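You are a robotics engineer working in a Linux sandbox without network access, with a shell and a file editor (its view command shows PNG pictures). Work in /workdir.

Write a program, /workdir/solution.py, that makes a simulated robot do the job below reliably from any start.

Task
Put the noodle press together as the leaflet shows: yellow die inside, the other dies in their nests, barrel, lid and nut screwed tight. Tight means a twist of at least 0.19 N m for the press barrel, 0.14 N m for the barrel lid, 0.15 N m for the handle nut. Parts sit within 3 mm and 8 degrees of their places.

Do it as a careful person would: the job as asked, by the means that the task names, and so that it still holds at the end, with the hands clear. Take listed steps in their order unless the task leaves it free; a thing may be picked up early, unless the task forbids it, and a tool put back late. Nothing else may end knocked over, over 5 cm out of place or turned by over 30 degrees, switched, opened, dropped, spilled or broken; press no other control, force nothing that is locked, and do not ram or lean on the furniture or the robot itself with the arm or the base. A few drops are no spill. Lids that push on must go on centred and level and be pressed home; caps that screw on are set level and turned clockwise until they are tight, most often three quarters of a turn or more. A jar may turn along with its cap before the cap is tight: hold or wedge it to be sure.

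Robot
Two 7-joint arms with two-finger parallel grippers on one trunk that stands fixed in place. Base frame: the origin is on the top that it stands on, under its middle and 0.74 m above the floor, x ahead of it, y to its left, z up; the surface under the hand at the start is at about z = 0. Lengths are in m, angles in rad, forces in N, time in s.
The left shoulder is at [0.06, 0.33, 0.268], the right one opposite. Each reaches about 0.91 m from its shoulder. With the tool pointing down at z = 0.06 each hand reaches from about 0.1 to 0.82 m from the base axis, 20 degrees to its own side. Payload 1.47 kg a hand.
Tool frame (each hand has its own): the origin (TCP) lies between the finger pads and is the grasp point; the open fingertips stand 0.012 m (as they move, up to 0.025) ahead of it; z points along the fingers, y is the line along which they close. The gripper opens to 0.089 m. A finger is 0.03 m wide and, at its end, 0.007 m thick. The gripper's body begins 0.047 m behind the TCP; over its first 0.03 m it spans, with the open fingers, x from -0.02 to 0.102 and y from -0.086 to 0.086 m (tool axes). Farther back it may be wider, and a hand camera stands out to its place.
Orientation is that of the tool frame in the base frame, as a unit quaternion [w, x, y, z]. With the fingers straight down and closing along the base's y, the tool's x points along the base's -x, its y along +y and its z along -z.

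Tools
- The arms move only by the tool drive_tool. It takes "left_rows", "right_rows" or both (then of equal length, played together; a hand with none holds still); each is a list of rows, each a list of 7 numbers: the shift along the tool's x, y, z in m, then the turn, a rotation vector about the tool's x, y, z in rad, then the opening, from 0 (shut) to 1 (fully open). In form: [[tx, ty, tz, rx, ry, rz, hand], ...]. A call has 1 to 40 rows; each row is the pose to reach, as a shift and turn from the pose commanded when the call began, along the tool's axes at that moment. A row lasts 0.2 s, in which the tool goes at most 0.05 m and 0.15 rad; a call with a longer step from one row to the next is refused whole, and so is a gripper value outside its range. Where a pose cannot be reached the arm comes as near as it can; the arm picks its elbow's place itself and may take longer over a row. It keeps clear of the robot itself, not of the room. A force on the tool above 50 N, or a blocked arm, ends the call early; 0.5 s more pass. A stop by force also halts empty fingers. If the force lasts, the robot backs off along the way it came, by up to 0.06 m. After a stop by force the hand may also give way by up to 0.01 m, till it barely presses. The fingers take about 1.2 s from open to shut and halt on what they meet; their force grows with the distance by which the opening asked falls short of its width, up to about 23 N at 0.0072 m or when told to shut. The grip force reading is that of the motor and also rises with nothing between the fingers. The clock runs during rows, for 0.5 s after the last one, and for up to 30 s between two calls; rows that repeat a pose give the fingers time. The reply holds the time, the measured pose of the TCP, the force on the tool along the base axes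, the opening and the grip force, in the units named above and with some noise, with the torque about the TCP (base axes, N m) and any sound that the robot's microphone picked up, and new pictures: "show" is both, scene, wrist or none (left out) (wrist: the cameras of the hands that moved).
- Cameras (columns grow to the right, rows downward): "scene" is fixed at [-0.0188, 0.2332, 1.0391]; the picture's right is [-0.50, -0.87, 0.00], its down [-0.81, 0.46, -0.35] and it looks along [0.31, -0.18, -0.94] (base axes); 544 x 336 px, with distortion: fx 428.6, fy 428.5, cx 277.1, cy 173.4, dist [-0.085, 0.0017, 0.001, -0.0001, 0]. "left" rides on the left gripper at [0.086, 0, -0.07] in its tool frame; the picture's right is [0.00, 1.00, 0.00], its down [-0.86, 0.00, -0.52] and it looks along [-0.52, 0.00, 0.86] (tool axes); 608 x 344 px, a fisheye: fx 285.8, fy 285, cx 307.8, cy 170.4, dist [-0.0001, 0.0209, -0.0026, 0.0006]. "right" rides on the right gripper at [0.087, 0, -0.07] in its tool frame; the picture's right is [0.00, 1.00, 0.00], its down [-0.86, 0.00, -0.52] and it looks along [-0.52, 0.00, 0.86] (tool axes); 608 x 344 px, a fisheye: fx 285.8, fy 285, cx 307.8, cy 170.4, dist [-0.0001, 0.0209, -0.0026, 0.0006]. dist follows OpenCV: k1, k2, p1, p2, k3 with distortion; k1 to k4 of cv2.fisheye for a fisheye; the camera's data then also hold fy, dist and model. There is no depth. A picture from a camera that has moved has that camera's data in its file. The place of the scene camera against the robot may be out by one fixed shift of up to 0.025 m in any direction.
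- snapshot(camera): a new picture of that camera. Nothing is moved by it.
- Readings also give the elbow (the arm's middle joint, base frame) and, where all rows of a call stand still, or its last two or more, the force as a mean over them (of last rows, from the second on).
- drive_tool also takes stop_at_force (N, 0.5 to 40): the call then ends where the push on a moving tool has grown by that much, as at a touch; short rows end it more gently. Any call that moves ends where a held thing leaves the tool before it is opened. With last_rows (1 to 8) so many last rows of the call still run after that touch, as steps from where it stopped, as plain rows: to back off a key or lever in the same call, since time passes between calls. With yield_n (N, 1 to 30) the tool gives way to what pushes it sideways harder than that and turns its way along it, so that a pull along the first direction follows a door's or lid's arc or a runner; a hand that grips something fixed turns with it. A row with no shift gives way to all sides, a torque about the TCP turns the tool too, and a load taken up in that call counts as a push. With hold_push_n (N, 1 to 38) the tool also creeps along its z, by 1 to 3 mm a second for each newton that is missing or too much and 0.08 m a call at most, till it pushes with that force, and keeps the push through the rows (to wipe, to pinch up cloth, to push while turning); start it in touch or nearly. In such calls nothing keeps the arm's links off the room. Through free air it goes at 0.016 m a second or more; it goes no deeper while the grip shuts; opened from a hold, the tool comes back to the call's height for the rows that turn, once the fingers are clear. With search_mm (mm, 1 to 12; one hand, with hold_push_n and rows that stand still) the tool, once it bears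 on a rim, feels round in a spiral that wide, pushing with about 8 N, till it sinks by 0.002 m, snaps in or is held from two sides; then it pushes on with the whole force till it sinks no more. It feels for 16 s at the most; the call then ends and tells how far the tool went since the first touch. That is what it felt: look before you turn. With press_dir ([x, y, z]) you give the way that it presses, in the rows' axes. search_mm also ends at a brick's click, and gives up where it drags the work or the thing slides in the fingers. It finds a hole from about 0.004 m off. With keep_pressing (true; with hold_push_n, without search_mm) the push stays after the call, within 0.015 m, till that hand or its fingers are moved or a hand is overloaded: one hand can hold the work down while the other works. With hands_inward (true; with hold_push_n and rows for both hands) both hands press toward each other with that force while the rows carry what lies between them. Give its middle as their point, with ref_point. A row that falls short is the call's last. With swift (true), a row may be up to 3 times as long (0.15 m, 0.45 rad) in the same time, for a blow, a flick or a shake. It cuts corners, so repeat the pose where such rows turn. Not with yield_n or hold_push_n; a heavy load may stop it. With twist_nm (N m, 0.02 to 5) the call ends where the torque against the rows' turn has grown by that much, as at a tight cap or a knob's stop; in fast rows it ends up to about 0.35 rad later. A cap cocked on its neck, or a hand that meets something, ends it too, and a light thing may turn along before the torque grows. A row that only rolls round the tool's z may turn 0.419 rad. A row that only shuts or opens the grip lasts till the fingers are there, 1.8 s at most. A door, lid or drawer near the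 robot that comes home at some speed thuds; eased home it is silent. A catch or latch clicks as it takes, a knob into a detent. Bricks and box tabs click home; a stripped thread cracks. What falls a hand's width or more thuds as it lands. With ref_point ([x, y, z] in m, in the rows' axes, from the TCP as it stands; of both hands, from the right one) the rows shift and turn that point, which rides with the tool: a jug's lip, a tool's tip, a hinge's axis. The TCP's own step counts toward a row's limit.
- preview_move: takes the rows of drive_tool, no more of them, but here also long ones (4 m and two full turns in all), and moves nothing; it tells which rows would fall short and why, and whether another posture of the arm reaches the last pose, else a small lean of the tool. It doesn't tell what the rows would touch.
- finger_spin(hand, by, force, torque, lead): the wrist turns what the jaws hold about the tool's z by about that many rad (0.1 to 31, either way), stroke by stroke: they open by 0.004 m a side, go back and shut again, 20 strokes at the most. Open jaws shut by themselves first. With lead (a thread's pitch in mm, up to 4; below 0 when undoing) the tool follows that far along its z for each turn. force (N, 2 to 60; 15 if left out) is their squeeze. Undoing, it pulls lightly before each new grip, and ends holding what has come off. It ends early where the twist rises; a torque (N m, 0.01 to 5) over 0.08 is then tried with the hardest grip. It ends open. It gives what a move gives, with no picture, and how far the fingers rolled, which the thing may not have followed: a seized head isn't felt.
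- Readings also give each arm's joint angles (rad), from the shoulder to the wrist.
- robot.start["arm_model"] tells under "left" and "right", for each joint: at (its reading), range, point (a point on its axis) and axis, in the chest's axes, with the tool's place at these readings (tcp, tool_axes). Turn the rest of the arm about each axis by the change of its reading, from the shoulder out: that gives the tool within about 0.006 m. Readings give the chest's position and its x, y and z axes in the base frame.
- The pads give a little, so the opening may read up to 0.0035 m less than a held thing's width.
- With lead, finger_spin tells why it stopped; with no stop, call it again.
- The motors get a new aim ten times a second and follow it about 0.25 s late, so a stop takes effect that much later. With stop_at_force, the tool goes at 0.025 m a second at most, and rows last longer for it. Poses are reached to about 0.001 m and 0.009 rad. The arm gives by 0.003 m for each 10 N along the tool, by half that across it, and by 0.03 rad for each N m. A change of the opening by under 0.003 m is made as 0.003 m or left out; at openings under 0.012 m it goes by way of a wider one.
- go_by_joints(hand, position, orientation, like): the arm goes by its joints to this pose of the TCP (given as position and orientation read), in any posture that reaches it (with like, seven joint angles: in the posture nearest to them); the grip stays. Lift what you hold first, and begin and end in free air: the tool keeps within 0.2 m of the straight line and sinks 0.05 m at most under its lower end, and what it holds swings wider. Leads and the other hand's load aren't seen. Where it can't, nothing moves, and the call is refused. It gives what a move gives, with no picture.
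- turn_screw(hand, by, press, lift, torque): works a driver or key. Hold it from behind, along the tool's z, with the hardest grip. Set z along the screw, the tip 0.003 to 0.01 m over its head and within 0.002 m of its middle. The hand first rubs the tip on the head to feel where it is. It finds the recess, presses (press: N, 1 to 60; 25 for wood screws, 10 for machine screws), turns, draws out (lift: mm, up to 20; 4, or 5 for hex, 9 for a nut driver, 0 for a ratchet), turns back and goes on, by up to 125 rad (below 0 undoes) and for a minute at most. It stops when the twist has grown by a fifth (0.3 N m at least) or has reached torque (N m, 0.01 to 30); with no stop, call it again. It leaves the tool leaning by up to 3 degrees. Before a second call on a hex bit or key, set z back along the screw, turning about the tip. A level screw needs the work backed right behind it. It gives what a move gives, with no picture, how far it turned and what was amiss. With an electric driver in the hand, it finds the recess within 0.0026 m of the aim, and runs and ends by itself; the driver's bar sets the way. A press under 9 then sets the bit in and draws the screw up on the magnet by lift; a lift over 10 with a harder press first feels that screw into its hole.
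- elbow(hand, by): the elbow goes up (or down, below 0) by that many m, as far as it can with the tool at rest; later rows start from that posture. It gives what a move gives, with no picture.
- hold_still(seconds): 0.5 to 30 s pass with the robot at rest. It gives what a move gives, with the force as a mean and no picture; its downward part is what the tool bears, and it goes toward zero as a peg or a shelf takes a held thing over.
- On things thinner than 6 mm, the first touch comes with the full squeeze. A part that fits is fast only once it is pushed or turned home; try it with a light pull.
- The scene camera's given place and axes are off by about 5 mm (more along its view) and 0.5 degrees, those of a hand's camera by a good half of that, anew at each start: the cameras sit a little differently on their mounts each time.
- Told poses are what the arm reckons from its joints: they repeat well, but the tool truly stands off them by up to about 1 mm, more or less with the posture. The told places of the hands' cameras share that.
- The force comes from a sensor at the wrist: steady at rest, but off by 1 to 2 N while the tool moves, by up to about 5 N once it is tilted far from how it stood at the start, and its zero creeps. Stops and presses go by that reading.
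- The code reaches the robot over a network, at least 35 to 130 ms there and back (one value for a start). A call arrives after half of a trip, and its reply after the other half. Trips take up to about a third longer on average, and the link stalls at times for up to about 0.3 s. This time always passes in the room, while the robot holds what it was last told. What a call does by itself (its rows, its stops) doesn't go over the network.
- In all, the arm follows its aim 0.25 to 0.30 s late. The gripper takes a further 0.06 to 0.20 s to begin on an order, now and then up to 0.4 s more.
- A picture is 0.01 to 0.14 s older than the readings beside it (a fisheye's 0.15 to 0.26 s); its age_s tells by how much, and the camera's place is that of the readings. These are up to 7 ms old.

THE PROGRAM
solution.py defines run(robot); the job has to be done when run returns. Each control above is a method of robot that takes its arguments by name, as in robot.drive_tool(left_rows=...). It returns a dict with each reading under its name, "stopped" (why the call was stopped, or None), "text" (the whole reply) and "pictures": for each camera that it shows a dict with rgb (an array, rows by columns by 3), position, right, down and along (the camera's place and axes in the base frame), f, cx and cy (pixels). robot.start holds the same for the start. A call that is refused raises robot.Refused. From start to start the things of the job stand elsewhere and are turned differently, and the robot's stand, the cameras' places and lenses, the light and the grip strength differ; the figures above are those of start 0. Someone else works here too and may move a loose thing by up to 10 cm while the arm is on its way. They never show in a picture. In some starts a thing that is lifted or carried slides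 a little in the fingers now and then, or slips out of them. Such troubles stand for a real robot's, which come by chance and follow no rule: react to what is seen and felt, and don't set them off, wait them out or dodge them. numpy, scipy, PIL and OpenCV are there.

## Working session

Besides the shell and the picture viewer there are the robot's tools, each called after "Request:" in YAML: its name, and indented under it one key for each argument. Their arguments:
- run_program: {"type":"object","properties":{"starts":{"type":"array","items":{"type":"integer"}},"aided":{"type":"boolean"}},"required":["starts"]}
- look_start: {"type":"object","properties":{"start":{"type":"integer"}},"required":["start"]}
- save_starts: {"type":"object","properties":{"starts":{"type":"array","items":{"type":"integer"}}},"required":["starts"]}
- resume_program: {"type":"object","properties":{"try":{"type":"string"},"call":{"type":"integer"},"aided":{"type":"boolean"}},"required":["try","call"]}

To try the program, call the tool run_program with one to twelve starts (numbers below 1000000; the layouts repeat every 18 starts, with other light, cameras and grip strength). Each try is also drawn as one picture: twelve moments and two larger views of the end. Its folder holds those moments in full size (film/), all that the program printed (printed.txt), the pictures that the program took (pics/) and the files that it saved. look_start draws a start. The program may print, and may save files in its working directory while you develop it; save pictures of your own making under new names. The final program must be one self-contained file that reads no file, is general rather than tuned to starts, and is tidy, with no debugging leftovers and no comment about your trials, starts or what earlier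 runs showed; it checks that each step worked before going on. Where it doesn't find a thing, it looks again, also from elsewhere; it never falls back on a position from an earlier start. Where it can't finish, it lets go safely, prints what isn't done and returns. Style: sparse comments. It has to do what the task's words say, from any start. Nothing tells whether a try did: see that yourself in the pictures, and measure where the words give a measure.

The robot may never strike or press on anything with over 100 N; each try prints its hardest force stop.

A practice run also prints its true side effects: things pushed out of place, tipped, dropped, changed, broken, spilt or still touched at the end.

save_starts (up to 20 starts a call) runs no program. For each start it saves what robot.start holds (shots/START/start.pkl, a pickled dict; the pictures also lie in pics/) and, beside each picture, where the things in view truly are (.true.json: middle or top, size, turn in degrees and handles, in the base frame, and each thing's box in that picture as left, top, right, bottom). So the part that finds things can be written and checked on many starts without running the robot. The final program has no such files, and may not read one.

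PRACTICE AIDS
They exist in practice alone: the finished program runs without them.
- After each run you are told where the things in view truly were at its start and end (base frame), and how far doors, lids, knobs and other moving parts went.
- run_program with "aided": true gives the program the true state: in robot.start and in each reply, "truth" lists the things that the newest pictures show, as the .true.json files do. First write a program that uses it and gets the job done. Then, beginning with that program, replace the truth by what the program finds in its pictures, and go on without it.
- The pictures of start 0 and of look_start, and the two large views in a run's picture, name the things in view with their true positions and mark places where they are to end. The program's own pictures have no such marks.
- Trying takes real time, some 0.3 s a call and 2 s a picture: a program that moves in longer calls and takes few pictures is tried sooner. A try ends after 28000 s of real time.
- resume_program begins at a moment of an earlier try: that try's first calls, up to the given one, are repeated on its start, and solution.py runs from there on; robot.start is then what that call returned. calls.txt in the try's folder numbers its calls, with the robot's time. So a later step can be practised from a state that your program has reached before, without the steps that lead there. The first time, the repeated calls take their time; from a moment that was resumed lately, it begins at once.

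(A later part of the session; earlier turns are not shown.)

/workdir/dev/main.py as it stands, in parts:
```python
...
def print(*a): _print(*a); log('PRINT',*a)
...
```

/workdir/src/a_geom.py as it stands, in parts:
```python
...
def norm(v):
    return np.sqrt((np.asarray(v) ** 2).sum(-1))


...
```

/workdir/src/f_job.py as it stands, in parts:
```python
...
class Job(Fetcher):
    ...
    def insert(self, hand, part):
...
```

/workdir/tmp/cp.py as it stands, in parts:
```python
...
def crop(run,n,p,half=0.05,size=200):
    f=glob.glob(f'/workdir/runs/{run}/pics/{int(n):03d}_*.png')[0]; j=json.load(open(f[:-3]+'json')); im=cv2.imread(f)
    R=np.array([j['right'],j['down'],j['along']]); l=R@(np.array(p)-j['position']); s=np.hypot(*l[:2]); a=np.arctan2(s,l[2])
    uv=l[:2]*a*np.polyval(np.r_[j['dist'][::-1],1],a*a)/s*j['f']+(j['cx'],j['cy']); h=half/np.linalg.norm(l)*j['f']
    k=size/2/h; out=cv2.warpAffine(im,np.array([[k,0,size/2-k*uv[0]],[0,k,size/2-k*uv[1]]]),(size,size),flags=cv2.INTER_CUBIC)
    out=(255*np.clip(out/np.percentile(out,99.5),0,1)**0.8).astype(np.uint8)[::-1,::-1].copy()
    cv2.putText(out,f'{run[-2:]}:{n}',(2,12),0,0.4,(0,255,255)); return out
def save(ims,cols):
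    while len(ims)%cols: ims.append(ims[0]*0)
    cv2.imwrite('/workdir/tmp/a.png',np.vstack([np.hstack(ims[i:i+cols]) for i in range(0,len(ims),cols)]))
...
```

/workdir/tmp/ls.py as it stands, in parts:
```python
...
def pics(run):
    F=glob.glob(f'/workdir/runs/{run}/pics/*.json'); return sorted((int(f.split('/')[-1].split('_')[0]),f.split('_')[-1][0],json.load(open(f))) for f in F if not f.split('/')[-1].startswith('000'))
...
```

Request:
run_program:
  starts: [1006,1007,1008,1009,1010,1011]

```text
start 1006: the program ran to its end; ended at 1665 s after 626 calls; force stops 0; side effects: none; picture: runs/060_start1006/film.png
truly, at the start (base frame, m): press stand middle [0.419, 0.187, 0.04], turned -71.0 degrees; thin noodle die middle [0.51, 0.379, 0.005], turned 77.0 degrees; flat noodle die middle [0.232, 0.198, 0.005], turned -87.0 degrees; thick noodle die middle [0.379, 0.371, 0.005], turned 79.0 degrees; wide noodle die middle [0.47, 0.514, 0.005], turned 41.0 degrees; die holder middle [0.147, 0.459, 0.015], turned -59.0 degrees; barrel gasket middle [0.322, 0.539, 0.017], turned -102.0 degrees; press plunger middle [0.519, 0.016, 0.066], turned 169.0 degrees; buffer ring middle [0.209, -0.172, 0.006], turned 154.0 degrees; press handle middle [0.313, -0.281, 0.008], turned -163.0 degrees; press barrel middle [0.152, -0.026, 0.028], turned -42.0 degrees; barrel lid middle [0.424, -0.164, 0.009], turned 34.0 degrees; handle nut middle [0.359, -0.011, 0.009], turned -124.0 degrees; wooden rest middle [0.322, 0.539, 0.007], turned -102.0 degrees; leaflet middle [0.665, 0.13, 0.133], turned -89.0 degrees
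truly, at the end (base frame, m): press stand middle [0.419, 0.187, 0.04], turned -71.0 degrees; flat noodle die middle [0.351, 0.231, 0.015], turned -72.0 degrees; thick noodle die middle [0.372, 0.17, 0.015], turned -123.0 degrees; wide noodle die middle [0.394, 0.11, 0.015], turned 110.0 degrees; die holder middle [0.454, 0.199, 0.079], turned 111.0 degrees; buffer ring middle [0.453, 0.199, 0.177], turned 149.0 degrees; press handle middle [0.453, 0.199, 0.195], turned -71.0 degrees; press barrel middle [0.454, 0.199, 0.126], turned 113.0 degrees; barrel lid middle [0.454, 0.199, 0.162], turned 142.0 degrees; handle nut middle [0.453, 0.199, 0.211], turned -68.0 degrees; wooden rest middle [0.322, 0.539, 0.007], turned -102.0 degrees
the green die slipped out
the barrel is not where it was
the press is put together

start 1007: the program ran to its end; ended at 1516 s after 543 calls; force stops 0; side effects: none; picture: runs/060_start1007/film.png
truly, at the start (base frame, m): press stand middle [0.374, -0.18, 0.04], turned 28.0 degrees; thin noodle die middle [0.414, 0.341, 0.005], turned -77.0 degrees; flat noodle die middle [0.501, 0.068, 0.005], turned 135.0 degrees; thick noodle die middle [0.237, 0.086, 0.005], turned -25.0 degrees; wide noodle die middle [0.459, 0.178, 0.005], turned 66.0 degrees; die holder middle [0.359, 0.038, 0.015], turned 145.0 degrees; barrel gasket middle [0.284, 0.201, 0.017], turned -73.0 degrees; press plunger middle [0.295, -0.499, 0.066], turned 39.0 degrees; buffer ring middle [0.176, -0.463, 0.006], turned 151.0 degrees; press handle middle [0.538, -0.543, 0.008], turned 17.0 degrees; press barrel middle [0.21, -0.391, 0.028], turned -11.0 degrees; barrel lid middle [0.144, -0.163, 0.009], turned -40.0 degrees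; handle nut middle [0.143, -0.254, 0.009], turned 141.0 degrees; leaflet middle [0.636, -0.213, 0.133], turned -93.0 degrees; wooden rest middle [0.284, 0.201, 0.007], turned -73.0 degrees
truly, at the end (base frame, m): press stand middle [0.374, -0.18, 0.04], turned 28.0 degrees; flat noodle die middle [0.34, -0.254, 0.015], turned 26.0 degrees; thick noodle die middle [0.397, -0.224, 0.015], turned 78.0 degrees; wide noodle die middle [0.454, -0.194, 0.015], turned 29.0 degrees; die holder middle [0.355, -0.148, 0.079], turned 26.0 degrees; buffer ring middle [0.355, -0.148, 0.177], turned -140.0 degrees; press handle middle [0.355, -0.147, 0.195], turned 29.0 degrees; press barrel middle [0.355, -0.148, 0.126], turned -93.0 degrees; barrel lid middle [0.355, -0.148, 0.162], turned -157.0 degrees; handle nut middle [0.355, -0.147, 0.211], turned 8.0 degrees
the press is put together

start 1008: the program ran to its end; ended at 1559 s after 576 calls; force stops 0; side effects: none; picture: runs/060_start1008/film.png
truly, at the start (base frame, m): press stand middle [0.276, 0.064, 0.04], turned -133.0 degrees; thin noodle die middle [0.057, 0.157, 0.005], turned 178.0 degrees; flat noodle die middle [0.369, 0.261, 0.005], turned 116.0 degrees; thick noodle die middle [0.282, 0.278, 0.005], turned -124.0 degrees; wide noodle die middle [0.234, 0.434, 0.005], turned 2.0 degrees; die holder middle [0.479, 0.348, 0.015], turned -105.0 degrees; barrel gasket middle [0.332, 0.397, 0.017], turned -83.0 degrees; press plunger middle [0.219, -0.152, 0.066], turned 110.0 degrees; buffer ring middle [0.067, 0.068, 0.006], turned -14.0 degrees; press handle middle [0.353, -0.167, 0.008], turned 106.0 degrees; press barrel middle [0.229, -0.331, 0.028], turned 21.0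 degrees; barrel lid middle [0.225, -0.446, 0.009], turned 164.0 degrees; handle nut middle [0.116, -0.126, 0.009], turned 63.0 degrees; leaflet middle [0.538, 0.001, 0.133], turned -93.0 degrees; wooden rest middle [0.332, 0.397, 0.007], turned -83.0 degrees
truly, at the end (base frame, m): press stand middle [0.276, 0.064, 0.04], turned -133.0 degrees; flat noodle die middle [0.283, 0.145, 0.015], turned -134.0 degrees; die holder middle [0.302, 0.04, 0.079], turned -133.0 degrees; buffer ring middle [0.302, 0.04, 0.177], turned 19.0 degrees; press handle middle [0.302, 0.04, 0.195], turned -132.0 degrees; press barrel middle [0.302, 0.04, 0.126], turned -115.0 degrees; barrel lid middle [0.302, 0.04, 0.162], turned 149.0 degrees; handle nut middle [0.302, 0.04, 0.211], turned -70.0 degrees
the press is put together

start 1009: the program ran to its end; ended at 1988 s after 734 calls; force stops 0; side effects: none; picture: runs/060_start1009/film.png
truly, at the start (base frame, m): press stand middle [0.375, -0.225, 0.04], turned 82.0 degrees; thin noodle die middle [0.142, -0.035, 0.005], turned -112.0 degrees; flat noodle die middle [0.521, 0.119, 0.005], turned 45.0 degrees; thick noodle die middle [0.476, 0.029, 0.005], turned -89.0 degrees; wide noodle die middle [0.242, 0.018, 0.005], turned -143.0 degrees; die holder middle [0.354, 0.033, 0.015], turned -142.0 degrees; barrel gasket middle [0.332, 0.181, 0.017], turned -85.0 degrees; press plunger middle [0.551, -0.578, 0.066], turned -91.0 degrees; buffer ring middle [0.085, -0.582, 0.006], turned 120.0 degrees; press handle middle [0.332, -0.57, 0.008], turned -45.0 degrees; press barrel middle [0.32, -0.423, 0.028], turned -157.0 degrees; barrel lid middle [0.369, -0.722, 0.009], turned -109.0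 degrees; handle nut middle [0.467, -0.429, 0.009], turned -30.0 degrees; leaflet middle [0.636, -0.266, 0.133], turned -91.0 degrees; wooden rest middle [0.332, 0.181, 0.007], turned -85.0 degrees
truly, at the end (base frame, m): press stand middle [0.375, -0.225, 0.04], turned 82.0 degrees; flat noodle die middle [0.414, -0.294, 0.015], turned -98.0 degrees; thick noodle die middle [0.423, -0.232, 0.015], turned -123.0 degrees; wide noodle die middle [0.432, -0.169, 0.015], turned -95.0 degrees; die holder middle [0.338, -0.22, 0.079], turned 83.0 degrees; buffer ring middle [0.338, -0.22, 0.177], turned -169.0 degrees; press handle middle [0.338, -0.22, 0.195], turned 82.0 degrees; press barrel middle [0.338, -0.22, 0.126], turned 147.0 degrees; barrel lid middle [0.338, -0.22, 0.162], turned -172.0 degrees; handle nut middle [0.338, -0.22, 0.211], turned -74.0 degrees
the orange die is not where it was
the holder slipped out
the barrel slipped out
the plunger slipped out
the press is put together

start 1010: the program ran to its end; ended at 1903 s after 703 calls; force stops 0; side effects: none; picture: runs/060_start1010/film.png
truly, at the start (base frame, m): press stand middle [0.247, -0.212, 0.04], turned 93.0 degrees; thin noodle die middle [0.287, 0.189, 0.005], turned -58.0 degrees; flat noodle die middle [0.44, -0.173, 0.005], turned -7.0 degrees; thick noodle die middle [0.232, 0.312, 0.005], turned 70.0 degrees; wide noodle die middle [0.408, -0.068, 0.005], turned 95.0 degrees; die holder middle [0.39, 0.054, 0.015], turned 114.0 degrees; barrel gasket middle [0.488, 0.109, 0.017], turned -86.0 degrees; press plunger middle [0.125, -0.434, 0.066], turned -27.0 degrees; buffer ring middle [0.476, -0.483, 0.006], turned -125.0 degrees; press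 handle middle [0.369, -0.424, 0.008], turned 31.0 degrees; press barrel middle [0.445, -0.26, 0.028], turned 96.0 degrees; barrel lid middle [0.235, 0.0, 0.009], turned -83.0 degrees; handle nut middle [0.487, -0.409, 0.009], turned -74.0 degrees; leaflet middle [0.649, -0.096, 0.133], turned -92.0 degrees; wooden rest middle [0.488, 0.109, 0.007], turned -86.0 degrees
truly, at the end (base frame, m): press stand middle [0.247, -0.212, 0.04], turned 93.0 degrees; flat noodle die middle [0.299, -0.274, 0.015], turned -87.0 degrees; thick noodle die middle [0.295, -0.21, 0.015], turned 89.0 degrees; wide noodle die middle [0.293, -0.146, 0.015], turned 93.0 degrees; die holder middle [0.209, -0.215, 0.079], turned 92.0 degrees; buffer ring middle [0.209, -0.215, 0.177], turned 116.0 degrees; press handle middle [0.21, -0.214, 0.195], turned 92.0 degrees; press barrel middle [0.209, -0.215, 0.126], turned 41.0 degrees; barrel lid middle [0.209, -0.215, 0.162], turned 51.0 degrees; handle nut middle [0.21, -0.214, 0.211], turned -52.0 degrees
the green die slipped out
the barrel slipped out
the plunger slipped out
the press is put together

start 1011: the program ran to its end; ended at 1582 s after 557 calls; force stops 0; side effects: none; picture: runs/060_start1011/film.png
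truly, at the start (base frame, m): press stand middle [0.351, 0.105, 0.04], turned -162.0 degrees; thin noodle die middle [0.328, 0.279, 0.005], turned -120.0 degrees; flat noodle die middle [0.162, 0.052, 0.005], turned -161.0 degrees; thick noodle die middle [0.178, 0.294, 0.005], turned 81.0 degrees; wide noodle die middle [0.482, 0.31, 0.005], turned -83.0 degrees; die holder middle [0.445, 0.458, 0.015], turned -175.0 degrees; barrel gasket middle [0.269, 0.398, 0.017], turned -63.0 degrees; press plunger middle [0.159, -0.295, 0.066], turned -62.0 degrees; buffer ring middle [0.39, -0.364, 0.006], turned 45.0 degrees; press handle middle [0.53, -0.384, 0.008], turned -153.0 degrees; press barrel middle [0.259, -0.186, 0.028], turned 68.0 degrees; barrel lid middle [0.156, -0.202, 0.009], turned -68.0 degrees; handle nut middle [0.381, -0.249, 0.009], turned 154.0 degrees; leaflet middle [0.596, 0.019, 0.133], turned -91.0 degrees; wooden rest middle [0.269, 0.398, 0.007], turned -63.0 degrees
truly, at the end (base frame, m): press stand middle [0.351, 0.106, 0.04], turned -162.0 degrees; flat noodle die middle [0.398, 0.171, 0.015], turned -161.0 degrees; thick noodle die middle [0.336, 0.152, 0.015], turned -6.0 degrees; wide noodle die middle [0.276, 0.133, 0.015], turned -161.0 degrees; die holder middle [0.362, 0.07, 0.079], turned -161.0 degrees; buffer ring middle [0.361, 0.07, 0.177], turned -75.0 degrees; press handle middle [0.361, 0.071, 0.195], turned -163.0 degrees; press barrel middle [0.362, 0.07, 0.126], turned -36.0 degrees; barrel lid middle [0.362, 0.07, 0.162], turned 173.0 degrees; handle nut middle [0.361, 0.071, 0.211], turned -17.0 degrees
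the press is put together
```

```bash
cd /workdir; cat tmp/ls.py tmp/cp.py; ls runs/060_start1008 runs/060_start1008/pics | head -20; grep -c . runs/060_start1008/calls.txt; grep finger_spin runs/060_start1008/calls.txt | head -3; python tmp/ls.py 060_start1008 60 200 | tail -70 | cut -c1-70 | awk 'NR%1==0' | tail -45
```

```text
"""ls.py RUN a b : list pictures of a final run"""
import json,glob,sys,numpy as np
def pics(run):
    F=glob.glob(f'/workdir/runs/{run}/pics/*.json'); return sorted((int(f.split('/')[-1].split('_')[0]),f.split('_')[-1][0],json.load(open(f))) for f in F if not f.split('/')[-1].startswith('000'))
if __name__=='__main__':
  for n,h,j in pics(sys.argv[1]):
    if int(sys.argv[2])<=n<=int(sys.argv[3]):
        R=np.array([j['right'],j['down'],j['along']]).T; x=R@[0,-0.86,-0.52]; z=R@[0,-0.52,0.86]; p=j['position']-0.0865*x+0.07*z
        print(f"{n}{h} {p[0]:.2f},{p[1]:.2f},{p[2]:.2f}",end='; ')
"""cp.py RUN x y z half pic.. : crops of a final run's pictures round a point"""
import sys,json,glob,cv2,numpy as np
def crop(run,n,p,half=0.05,size=200):
    f=glob.glob(f'/workdir/runs/{run}/pics/{int(n):03d}_*.png')[0]; j=json.load(open(f[:-3]+'json')); im=cv2.imread(f)
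    R=np.array([j['right'],j['down'],j['along']]); l=R@(np.array(p)-j['position']); s=np.hypot(*l[:2]); a=np.arctan2(s,l[2])
    uv=l[:2]*a*np.polyval(np.r_[j['dist'][::-1],1],a*a)/s*j['f']+(j['cx'],j['cy']); h=half/np.linalg.norm(l)*j['f']
    k=size/2/h; out=cv2.warpAffine(im,np.array([[k,0,size/2-k*uv[0]],[0,k,size/2-k*uv[1]]]),(size,size),flags=cv2.INTER_CUBIC)
    out=(255*np.clip(out/np.percentile(out,99.5),0,1)**0.8).astype(np.uint8)[::-1,::-1].copy()
    cv2.putText(out,f'{run[-2:]}:{n}',(2,12),0,0.4,(0,255,255)); return out
def save(ims,cols):
    while len(ims)%cols: ims.append(ims[0]*0)
    cv2.imwrite('/workdir/tmp/a.png',np.vstack([np.hstack(ims[i:i+cols]) for i in range(0,len(ims),cols)]))
if __name__=='__main__':
    a=sys.argv; save([crop(a[1],n,list(map(float,a[2:5])),float(a[5])) for n in a[6:]],min(len(a)-6,6))
runs/060_start1008:
calls.txt
film
film.png
pics
printed.txt
solution.py

runs/060_start1008/pics:
000_left.json
000_left.png
000_right.json
000_right.png
000_scene.json
000_scene.png
003_left.json
003_left.png
007_right.json
007_right.png
015_left.json
576
279 587.0 s finger_spin
281 599.4 s finger_spin
283 611.7 s finger_spin
62r 0.28,0.06,0.25; 65r 0.28,0.06,0.18; 67r 0.28,0.06,0.25; 79l 0.28,0
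```

```bash
cd /workdir && cat > tmp/hid.py <<'E'
"""hid.py RUN:x:y:yaw .. : gasket check, plunger check, last nest view (stand middle and yaw)"""
import sys; sys.path.insert(0,'/workdir/tmp')
from ls import *; from cp import *
ims=[]
for a in sys.argv[1:]:
    run,x,y,yaw=a.split(':'); c=np.array([float(x),float(y)]); t=np.radians(float(yaw)); v=np.array([-np.sin(t),np.cos(t)])
    ax=c+0.037*v; nest=c-0.049*v
    P=[]
    for n,h,j in pics(run):
        R=np.array([j['right'],j['down'],j['along']]).T; P.append((n,j['position']-0.0865*(R@[0,-0.86,-0.52])+0.07*(R@[0,-0.52,0.86])))
    sp=[int(l.split()[0]) for l in open(f'/workdir/runs/{run}/calls.txt') if 'finger_spin' in l]
    g=[sp[0]]+[b for a_,b in zip(sp,sp[1:]) if b-a_>12]
    over=[(n,p) for n,p in P if np.linalg.norm(p[:2]-ax)<0.035]
    gas=[n for n,p in over if n<g[0] and p[2]<0.2][-1]
    pl=[n for n,p in over if g[0]<n<g[1] and p[2]>0.31][-1]
    ne=[n for n,p in P if n>sp[-1] and np.linalg.norm(p[:2]-nest)<0.02]
    ims+=[crop(run,gas,(*ax,0.085),0.045),crop(run,pl,(*ax,0.14),0.055),crop(run,ne[0],(*nest,0.015),0.1)]
    print(run,g,len(sp),gas,pl,ne)
save(ims,6)
E
python tmp/hid.py 060_start1006:0.419:0.187:-71 060_start1007:0.374:-0.18:28 060_start1008:0.276:0.064:-133 060_start1009:0.375:-0.225:82 060_start1010:0.247:-0.212:93 060_start1011:0.351:0.106:-162
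```

```text
Traceback (most recent call last):
  File "/workdir/tmp/hid.py", line 15, in <module>
    pl=[n for n,p in over if g[0]<n<g[1] and p[2]>0.31][-1]
       ~~~~~~~~~~~~~~~~~~~~~~~~~~~~~~~~~~~~~~~~~~~~~~~~^^^^
IndexError: list index out of range
```

View /workdir/tmp/a.png

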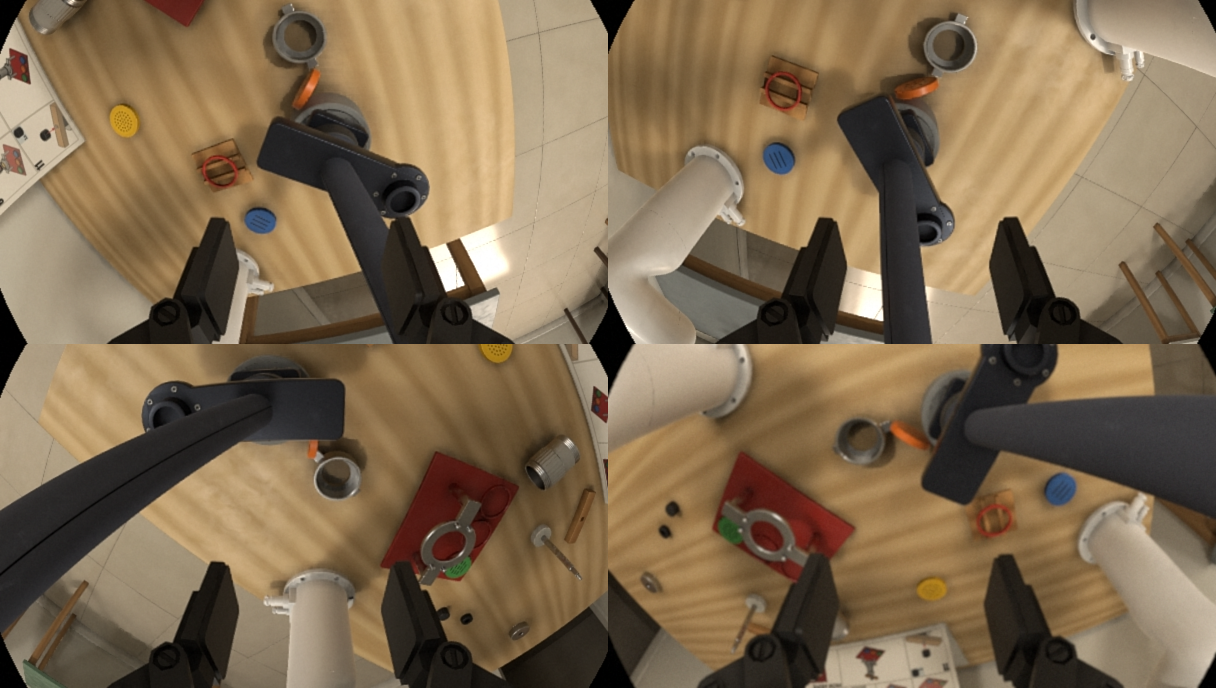

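```bash
cd /workdir && sed -i 's/    gas=\[n/    if "-v" in sys.argv[0:1] or __import__("os").environ.get("V"): print(g,[(n,round(p[2],3)) for n,p in over]); continue\n    gas=[n/' tmp/hid.py && V=1 python tmp/hid.py 060_start1007:0.374:-0.18:28 2>&1 | head -1 | sed 's/np.float64//g'
```

```text
[245, 315, 464] [(172, (0.147)), (178, (0.194)), (197, (0.156)), (204, (0.182)), (227, (0.155)), (233, (0.181)), (266, (0.2)), (272, (0.226)), (284, (0.226)), (309, (0.226)), (325, (0.322)), (331, (0.327)), (351, (0.277)), (358, (0.282)), (361, (0.282)), (387, (0.281)), (418, (0.276)), (424, (0.282)), (440, (0.276)), (446, (0.282)), (492, (0.277)), (498, (0.282)), (517, (0.282)), (575, (0.282))]
```

```bash
cd /workdir && python - <<'E'
s=open('tmp/hid.py').read()
a=s.index('    if "-v"'); b=s.index('    ims+=')
s=s[:a]+'''    gas=[n for n,p in over if p[2]<0.19][-1]
    lid=[n for n,p in over if n>gas and 0.27<p[2]<0.29 and any(gas<m<n and q[2]>0.31 for m,q in over)][0]
    pl=[n for n,p in over if n<lid and p[2]>0.31][-1]
    ne=[n for n,p in P if n>over[-1][0] and np.linalg.norm(p[:2]-nest)<0.02]
'''+s[b:]
open('tmp/hid.py','w').write(s)
E
python tmp/hid.py 060_start1006:0.419:0.187:-71 060_start1007:0.374:-0.18:28 060_start1008:0.276:0.064:-133 060_start1009:0.375:-0.225:82 060_start1010:0.247:-0.212:93 060_start1011:0.351:0.106:-162
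```

```text
060_start1006 [382, 445, 548] 42 299 473 [666, 677, 680, 683]
060_start1007 [245, 315, 464] 43 233 331 [589, 592, 594, 598]
060_start1008 [279, 375, 498] 43 266 372 [616, 620, 623, 627]
060_start1009 [454, 555, 658] 44 359 579 [778, 781, 791, 794]
060_start1010 [407, 518, 627] 44 341 539 [752, 754, 757, 759]
060_start1011 [281, 373, 475] 44 263 392 [596, 606, 609, 612]
```

View /workdir/tmp/a.png

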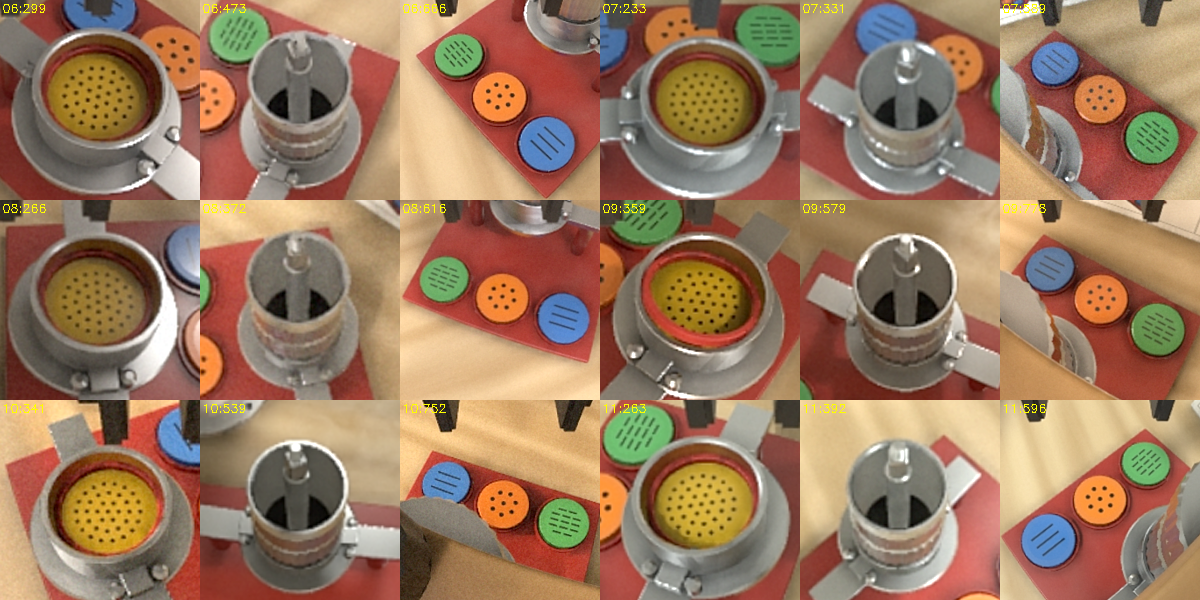

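Request:
run_program:
  starts: [1012,1013,1014,1015,1016,1017]

```text
start 1012: the program ran to its end; ended at 1641 s after 615 calls; force stops 0; side effects: none; picture: runs/061_start1012/film.png
truly, at the start (base frame, m): press stand middle [0.257, -0.144, 0.04], turned -19.0 degrees; thin noodle die middle [0.246, 0.265, 0.005], turned 47.0 degrees; flat noodle die middle [0.447, -0.089, 0.005], turned 145.0 degrees; thick noodle die middle [0.188, 0.066, 0.005], turned -106.0 degrees; wide noodle die middle [0.486, 0.003, 0.005], turned 140.0 degrees; die holder middle [0.301, 0.066, 0.015], turned 175.0 degrees; barrel gasket middle [0.35, 0.252, 0.017], turned -93.0 degrees; press plunger middle [0.243, -0.562, 0.066], turned 165.0 degrees; buffer ring middle [0.35, -0.419, 0.006], turned -38.0 degrees; press handle middle [0.472, -0.496, 0.008], turned 94.0 degrees; press barrel middle [0.356, -0.51, 0.028], turned -135.0 degrees; barrel lid middle [0.187, -0.32, 0.009], turned 51.0 degrees; handle nut middle [0.305, -0.305, 0.009], turned 60.0 degrees; leaflet middle [0.652, -0.212, 0.133], turned -93.0 degrees; wooden rest middle [0.35, 0.252, 0.007], turned -93.0 degrees
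truly, at the end (base frame, m): press stand middle [0.257, -0.144, 0.04], turned -19.0 degrees; flat noodle die middle [0.181, -0.168, 0.015], turned 162.0 degrees; thick noodle die middle [0.242, -0.191, 0.015], turned 135.0 degrees; wide noodle die middle [0.302, -0.211, 0.015], turned 161.0 degrees; press handle middle [0.269, -0.109, 0.195], turned -19.0 degrees; barrel lid middle [0.269, -0.108, 0.162], turned 65.0 degrees; handle nut middle [0.269, -0.109, 0.211], turned -100.0 degrees
the blue die is not where it was
the gasket slipped out
the press is put together

start 1013: the program ran to its end; ended at 1717 s after 629 calls; force stops 0; side effects: none; picture: runs/061_start1013/film.png
truly, at the start (base frame, m): press stand middle [0.332, 0.057, 0.04], turned 174.0 degrees; thin noodle die middle [0.514, 0.279, 0.005], turned 144.0 degrees; flat noodle die middle [0.163, -0.037, 0.005], turned 54.0 degrees; thick noodle die middle [0.397, 0.229, 0.005], turned -102.0 degrees; wide noodle die middle [0.128, 0.139, 0.005], turned 69.0 degrees; die holder middle [0.173, 0.389, 0.015], turned 11.0 degrees; barrel gasket middle [0.419, 0.406, 0.017], turned -94.0 degrees; press plunger middle [0.112, -0.151, 0.066], turned -83.0 degrees; buffer ring middle [0.249, -0.41, 0.006], turned 111.0 degrees; press handle middle [0.417, -0.265, 0.008], turned -46.0 degrees; press barrel middle [0.3, -0.168, 0.028], turned 67.0 degrees; barrel lid middle [0.184, -0.326, 0.009], turned -57.0 degrees; handle nut middle [0.306, -0.279, 0.009], turned -53.0 degrees; wooden rest middle [0.419, 0.406, 0.007], turned -94.0 degrees; leaflet middle [0.608, -0.004, 0.133], turned -89.0 degrees
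truly, at the end (base frame, m): press stand middle [0.332, 0.057, 0.04], turned 174.0 degrees; flat noodle die middle [0.401, 0.098, 0.015], turned -6.0 degrees; thick noodle die middle [0.338, 0.105, 0.015], turned -132.0 degrees; wide noodle die middle [0.273, 0.113, 0.015], turned -4.0 degrees; die holder middle [0.328, 0.02, 0.079], turned 175.0 degrees; buffer ring middle [0.328, 0.02, 0.177], turned 136.0 degrees; press handle middle [0.328, 0.02, 0.195], turned 173.0 degrees; press barrel middle [0.328, 0.02, 0.126], turned -81.0 degrees; barrel lid middle [0.328, 0.02, 0.162], turned 50.0 degrees; handle nut middle [0.328, 0.02, 0.211], turned 26.0 degrees
the holder is not where it was
the press is put together

start 1014: the program ran to its end; ended at 1540 s after 546 calls; force stops 0; side effects: none; picture: runs/061_start1014/film.png
truly, at the start (base frame, m): press stand middle [0.407, -0.14, 0.04], turned -17.0 degrees; thin noodle die middle [0.368, 0.118, 0.005], turned -178.0 degrees; flat noodle die middle [0.597, 0.255, 0.005], turned 61.0 degrees; thick noodle die middle [0.299, 0.04, 0.005], turned 95.0 degrees; wide noodle die middle [0.374, 0.206, 0.005], turned 52.0 degrees; die holder middle [0.19, 0.117, 0.015], turned 1.0 degrees; barrel gasket middle [0.343, 0.354, 0.017], turned -127.0 degrees; press plunger middle [0.497, -0.398, 0.066], turned 5.0 degrees; buffer ring middle [0.211, -0.191, 0.006], turned -177.0 degrees; press handle middle [0.219, -0.448, 0.008], turned -57.0 degrees; press barrel middle [0.197, -0.12, 0.028], turned 1.0 degrees; barrel lid middle [0.191, -0.267, 0.009], turned 24.0 degrees; handle nut middle [0.411, -0.387, 0.009], turned -13.0 degrees; leaflet middle [0.653, -0.091, 0.133],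 turned -87.0 degrees
truly, at the end (base frame, m): press stand middle [0.407, -0.14, 0.04], turned -17.0 degrees; flat noodle die middle [0.331, -0.167, 0.015], turned -18.0 degrees; thick noodle die middle [0.393, -0.186, 0.015], turned 33.0 degrees; wide noodle die middle [0.454, -0.206, 0.015], turned -16.0 degrees; die holder middle [0.418, -0.104, 0.079], turned 164.0 degrees; buffer ring middle [0.418, -0.104, 0.177], turned -110.0 degrees; press handle middle [0.418, -0.104, 0.195], turned -17.0 degrees; press barrel middle [0.418, -0.104, 0.126], turned -157.0 degrees; barrel lid middle [0.418, -0.104, 0.162], turned -140.0 degrees; handle nut middle [0.418, -0.104, 0.211], turned -132.0 degrees
the press is put together

start 1015: the program ran to its end; ended at 1433 s after 520 calls; force stops 0; side effects: none; picture: runs/061_start1015/film.png
truly, at the start (base frame, m): press stand middle [0.215, 0.014, 0.04], turned 100.0 degrees; thin noodle die middle [0.239, 0.266, 0.005], turned 131.0 degrees; flat noodle die middle [0.36, 0.389, 0.005], turned 78.0 degrees; thick noodle die middle [0.24, 0.557, 0.005], turned 166.0 degrees; wide noodle die middle [0.452, 0.095, 0.005], turned 149.0 degrees; die holder middle [0.43, 0.228, 0.015], turned -151.0 degrees; barrel gasket middle [0.474, 0.513, 0.017], turned -72.0 degrees; press plunger middle [0.328, -0.399, 0.066], turned 173.0 degrees; buffer ring middle [0.174, -0.168, 0.006], turned -12.0 degrees; press handle middle [0.323, -0.209, 0.008], turned -120.0 degrees; press barrel middle [0.42, -0.017, 0.028], turned 154.0 degrees; barrel lid middle [0.51, -0.208, 0.009], turned -124.0 degrees; handle nut middle [0.493, -0.128, 0.009], turned -158.0 degrees; leaflet middle [0.641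, 0.106, 0.133], turned -94.0 degrees; wooden rest middle [0.474, 0.513, 0.007], turned -72.0 degrees
truly, at the end (base frame, m): press stand middle [0.215, 0.014, 0.04], turned 100.0 degrees; flat noodle die middle [0.275, -0.04, 0.015], turned 101.0 degrees; thick noodle die middle [0.263, 0.022, 0.015], turned 155.0 degrees; wide noodle die middle [0.252, 0.086, 0.015], turned -80.0 degrees; die holder middle [0.178, 0.008, 0.079], turned -81.0 degrees; buffer ring middle [0.178, 0.008, 0.177], turned -112.0 degrees; press handle middle [0.179, 0.008, 0.195], turned -80.0 degrees; press barrel middle [0.178, 0.008, 0.126], turned -136.0 degrees; barrel lid middle [0.178, 0.008, 0.162], turned -164.0 degrees; handle nut middle [0.179, 0.008, 0.211], turned 174.0 degrees
the yellow die slipped out
the press is put together

start 1016: the program ran to its end; ended at 1453 s after 527 calls; force stops 0; side effects: none; picture: runs/061_start1016/film.png
truly, at the start (base frame, m): press stand middle [0.281, 0.013, 0.04], turned 60.0 degrees; thin noodle die middle [0.104, 0.167, 0.005], turned 134.0 degrees; flat noodle die middle [0.342, 0.532, 0.005], turned -151.0 degrees; thick noodle die middle [0.236, 0.272, 0.005], turned 172.0 degrees; wide noodle die middle [0.552, 0.373, 0.005], turned 97.0 degrees; die holder middle [0.232, 0.423, 0.015], turned 163.0 degrees; barrel gasket middle [0.348, 0.331, 0.017], turned -104.0 degrees; press plunger middle [0.387, -0.251, 0.066], turned 173.0 degrees; buffer ring middle [0.189, -0.198, 0.006], turned 172.0 degrees; press handle middle [0.242, -0.34, 0.008], turned 17.0 degrees; press barrel middle [0.473, -0.039, 0.028], turned 111.0 degrees; barrel lid middle [0.398, -0.373, 0.009], turned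 -1.0 degrees; handle nut middle [0.324, -0.233, 0.009], turned 51.0 degrees; wooden rest middle [0.348, 0.331, 0.007], turned -104.0 degrees; leaflet middle [0.657, 0.069, 0.133], turned -89.0 degrees
truly, at the end (base frame, m): press stand middle [0.281, 0.013, 0.04], turned 60.0 degrees; flat noodle die middle [0.292, -0.066, 0.015], turned -121.0 degrees; thick noodle die middle [0.323, -0.011, 0.015], turned 9.0 degrees; wide noodle die middle [0.355, 0.044, 0.015], turned 60.0 degrees; die holder middle [0.249, 0.033, 0.079], turned 61.0 degrees; press plunger middle [0.249, 0.033, 0.147], turned 54.0 degrees; buffer ring middle [0.249, 0.032, 0.177], turned -27.0 degrees; press handle middle [0.249, 0.033, 0.195], turned 60.0 degrees; press barrel middle [0.249, 0.033, 0.126], turned -42.0 degrees; barrel lid middle [0.249, 0.033, 0.162], turned -54.0 degrees
the press is put together

start 1017: the program ran to its end; ended at 1441 s after 513 calls; force stops 0; side effects: none; picture: runs/061_start1017/film.png
truly, at the start (base frame, m): press stand middle [0.385, -0.06, 0.04], turned 43.0 degrees; thin noodle die middle [0.179, 0.111, 0.005], turned 56.0 degrees; flat noodle die middle [0.115, -0.136, 0.005], turned 92.0 degrees; thick noodle die middle [0.206, -0.285, 0.005], turned -80.0 degrees; wide noodle die middle [0.404, -0.245, 0.005], turned -44.0 degrees; die holder middle [0.238, 0.019, 0.015], turned -36.0 degrees; barrel gasket middle [0.157, 0.216, 0.017], turned -30.0 degrees; press plunger middle [0.388, -0.355, 0.066], turned -50.0 degrees; buffer ring middle [0.297, -0.433, 0.006], turned -156.0 degrees; press handle middle [0.551, -0.568, 0.008], turned 38.0 degrees; press barrel middle [0.607, -0.208, 0.028],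 turned -101.0 degrees; barrel lid middle [0.706, -0.312, 0.009], turned 129.0 degrees; handle nut middle [0.466, -0.284, 0.009], turned -67.0 degrees; leaflet middle [0.533, 0.11, 0.133], turned -45.0 degrees
truly, at the end (base frame, m): press stand middle [0.385, -0.06, 0.04], turned 43.0 degrees; flat noodle die middle [0.371, -0.14, 0.015], turned 42.0 degrees; thick noodle die middle [0.418, -0.096, 0.015], turned 95.0 degrees; wide noodle die middle [0.465, -0.052, 0.015], turned -138.0 degrees; die holder middle [0.361, -0.033, 0.079], turned -138.0 degrees; press plunger middle [0.361, -0.033, 0.147], turned 126.0 degrees; buffer ring middle [0.361, -0.033, 0.177], turned 30.0 degrees; press handle middle [0.361, -0.033, 0.195], turned 42.0 degrees; press barrel middle [0.361, -0.033, 0.126], turned 100.0 degrees; barrel lid middle [0.361, -0.033, 0.162], turned -8.0 degrees; handle nut middle [0.361, -0.033, 0.211], turned 105.0 degrees
the press is put together
```

```bash
cd /workdir; cmp solution.py tmp/solution_060.py && echo same; timeout 100 python tmp/hid.py 061_start1012:0.257:-0.144:-19 061_start1013:0.332:0.057:174 061_start1014:0.407:-0.14:-17 061_start1015:0.215:0.014:100 061_start1016:0.281:0.013:60 061_start1017:0.385:-0.06:43; ls runs/061_start1016/film | head -20
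```

```text
same
061_start1012 [326, 430, 542] 43 314 418 [662, 664, 667, 669]
061_start1013 [312, 408, 551] 44 294 407 [672, 681, 684, 686]
061_start1014 [241, 332, 460] 44 220 329 [587, 589, 592, 601]
061_start1015 [269, 334, 443] 44 242 356 [560, 569, 572, 574]
061_start1016 [282, 345, 455] 42 262 369 [568, 571, 580, 583]
061_start1017 [253, 331, 435] 44 238 344 [551, 554, 556, 567]
00_0s.png
01_43s.png
02_96s.png
03_154s.png
04_224s.png
05_350s.png
06_490s.png
07_761s.png
08_895s.png
09_1046s.png
10_1297s.png
11_1453s.png
```

View /workdir/tmp/a.png

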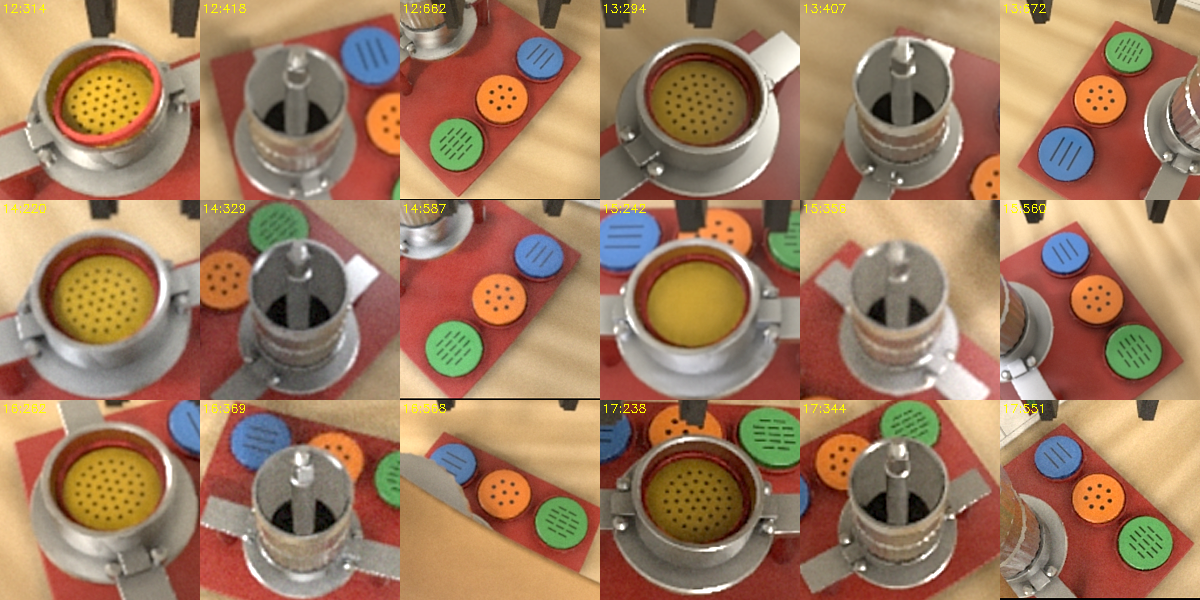

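```bash
cd /workdir && python tmp/ls.py 061_start1015 165 245; echo; sed -n '/^def right_way_up/,/^def [a-z_]*(/p;/^def patterned/,/^def [a-z_]*(/p' src/c_vision.py src/c_wfind.py; grep -n "DIES" src/*.py | cut -c1-170
```

```text
166r 0.43,0.23,0.19; 168r 0.43,0.23,0.08; 177r 0.18,0.01,0.15; 183r 0.18,0.01,0.19; 191r 0.24,0.27,0.18; 193r 0.24,0.26,0.06; 215l 0.18,0.01,0.20; 217l 0.18,0.01,0.20; 220l 0.18,0.01,0.20; 225l 0.48,0.53,0.19; 228l 0.48,0.53,0.07; 235l 0.18,-0.01,0.15; 242l 0.18,-0.01,0.18; 
def right_way_up(name, T, views):
    """Whether holes show in the face where T has them: the top of a die, the foot of the nut.
    A part with two like faces is taken to have its top up."""
    if name not in (*DIES, "nut"):
        return T[2, 2] > 0 or name not in ("gasket", "buffer ring", "handle")
    votes, dark = 0, 0.5 if name == "nut" else 0.09
    for (face, holed), view in itertools.product(((T, name == "nut"), (T @ flip(name), name != "nut")), views):
        grid, ray = face_grid(face, int(1200 * SHAPES[name][0].radius)), face[:3, 3] - view.eye
        if ray @ face[:3, 2] > 0.3 * norm(ray) and view.sees(grid).all():
            votes += np.clip(np.percentile(darkness(view, grid), 92) / dark - 1, -0.5, 0.5) * (1 if holed else -1)
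    return votes >= 0


def patterned(name, T, views):
def patterned(name, T, views):
    """T, turned so that the holes of a die lie where the views show them."""
    if name not in HOLES:
        return T
    turned = np.array([pose(yaw=yaw) for yaw in turns(180)])
    holes = HOLES[name] @ turned[:, :2, :2].transpose(0, 2, 1) + np.array([(0, 0), *ring(8)])[:, None, None]
    face = face_grid(T @ pose(z=0.009), 40)
    merit = sum(sample(darkness(view, face), 40 + 2 * holes).mean(-1).max(0) for view in views)
    return T @ turned[np.argmax(merit)]


def free_fit(name, T, views, blockers):
src/a_geom.py:158:DIES = ("green die", "orange die", "blue die", "yellow die")
src/a_geom.py:166:    **{name: [disc(25.5, 0.8, 8.2)] for name in DIES},
src/c_wfind.py:111:    *(Look(name, 0.01, 0.4) for name in DIES),
src/c_wfind.py:126:      for name in (*DIES, "holder", "lid", "buffer ring", "handle", "nut")),
src/c_wfind.py:168:    if name not in (*DIES, "nut"):
src/f_job.py:21:        return aligned(T, model, 0 if self.name in DIES else self.period)
```

```bash
cd /workdir && python - <<'E'
import sys; sys.path.insert(0,'tmp')
from cp import *
from ls import pics
ims=[crop('061_start1015',193,(0.239,0.266,0.01),0.045)]+[crop('061_start1015',n,(0.178,0.008,0.08),0.045) for n in (215,217,220)]
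for run,ax in (('061_start1016',(0.249,0.033)),('061_start1012',(0.269,-0.109))):
    P=[n for n,h,j in pics(run)]
    ims+=[crop(run,n,(*ax,0.16),0.09) for n in P[-5:-1]]
save(ims,6)
E
sed -n '/^def pose/,/^def inverse/p;/^def downward/,/^$/p;/^def tipped/,/^$/p' src/a_geom.py; sed -n '158,187p' src/a_geom.py; sed -n '/^def face_grid/,/^def right_way_up/p' src/c_wfind.py
```

```text
def pose(x=0.0, y=0.0, z=0.0, yaw=0.0, pitch=0.0, roll=0.0):
    T = np.eye(4)
    T[:3, :3] = Rotation.from_euler("ZYX", [yaw, pitch, roll]).as_matrix()
    T[:3, 3] = x, y, z
    return T


def from_vector(v):
    T = np.eye(4)
    T[:3, :3] = Rotation.from_rotvec(v[3:]).as_matrix()
    T[:3, 3] = v[:3]
    return T


def to_vector(T):
    return np.r_[T[:3, 3], Rotation.from_matrix(T[:3, :3]).as_rotvec()]


def inverse(T):
def downward(point, heading, lean=0.0):
    """Tool pointing down with its camera looking along `heading`; lean tips the fingers back."""
    return pose(*point, heading) @ np.diag([-1.0, 1, -1, 1]) @ pose(pitch=lean)

DIES = ("green die", "orange die", "blue die", "yellow die")
RING_Y, NEST_Y, NEST_PITCH = 37.0, -49.0, 64.0
BOARD = pose(0, -0.095, 0, roll=np.radians(62))
SHAPES = {
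    "stand": [box(101.8, 84.8, (0, 10)), disc(41, 69.3, 70, 25.6, y=RING_Y)]
    + [box(x, (RING_Y - 11.2, RING_Y + 11.2), (69.3, 70)) for x in ((-72.4, -39), (39, 72.4))]
    + [disc(7.5, 10, 69.3, x=x, y=RING_Y) for x in (-62, 62)]
    + [disc(2.5, 70, 78.7, x=x, y=RING_Y + y) for x in (-36, 36) for y in (-11, 11)],
    **{name: [disc(25.5, 0.8, 8.2)] for name in DIES},
    "holder": [disc(29.45, 6.5, 29.7, 26.55), disc(25, 0, 8, 19.5)]
    + [box(x, 6, (6.5, 13)) for x in ((-40, -29), (29, 40))],
    "rest": [box(35.5, 35.5, (0, 2))] + [box(x, 35, (2, 14)) for x in ((-14, -8.2), (8.2, 14))],
    "gasket": [disc(25.7, 0.5, 4.5, 22.8)],
    "barrel": [disc(25.5, 0, 10.5), disc(27.4, 10.5, 43.3), disc(25.5, 43.3, 69.5), disc(25.5, 69.5, 80),
               disc(22.5, 0, 80)],
    "plunger": [disc(22.2, 0.5, 9.7), disc(6, 9.7, 104.3), box(4, 4, (104.3, 121)), disc(3, 121, 131.5)],
    "lid": [disc(29.1, 0.4, 17.5, 26.3), disc(28.6, 14, 17.9, 6.3)],
    "buffer ring": [disc(13.95, 1, 11, 6.5)],
    "handle": [box(59.8, 12, (0, 16)), box(4.5, 4.5, (16, 16.01))],
    "nut": [disc(12.6, 0.7, 16.3)],
    "leaflet": placed([box(210, (0, 297), (-1, 0))], BOARD),
}
HOLES = {
    "green die": list(itertools.product((-9, -3, 3, 9), range(-12, 13, 6))),
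    "orange die": 12 * ring(7),
    "blue die": list(itertools.product(range(-12, 13, 4), (-9, 0, 9))),
    "yellow die": np.vstack([5 * k * ring(6 * k) for k in (1, 2, 3)]),
}
BEHIND_LEAFLET = [box(3000, (97, 3000), (-800, 2000)), box(210, (-90, 97), (0, 8)), box(210, (-45, 97), (0, 90)),
                  box(210, (0, 97), (0, 175))]
def face_grid(T, half):
    """Points half a millimetre apart, `half` to each side of T's origin."""
    steps = np.arange(-half, half + 1) * 0.0005
    return carry(T, np.dstack(np.meshgrid(steps, steps, 0.0)))


def darkness(view, grid):
    """How much darker than its surroundings each point is."""
    grey = np.log(sample(view.image, view.project(grid)).mean(2) + 0.05)
    return cv2.morphologyEx(grey, cv2.MORPH_BLACKHAT, np.ones((17, 17)))


def right_way_up(name, T, views):
```

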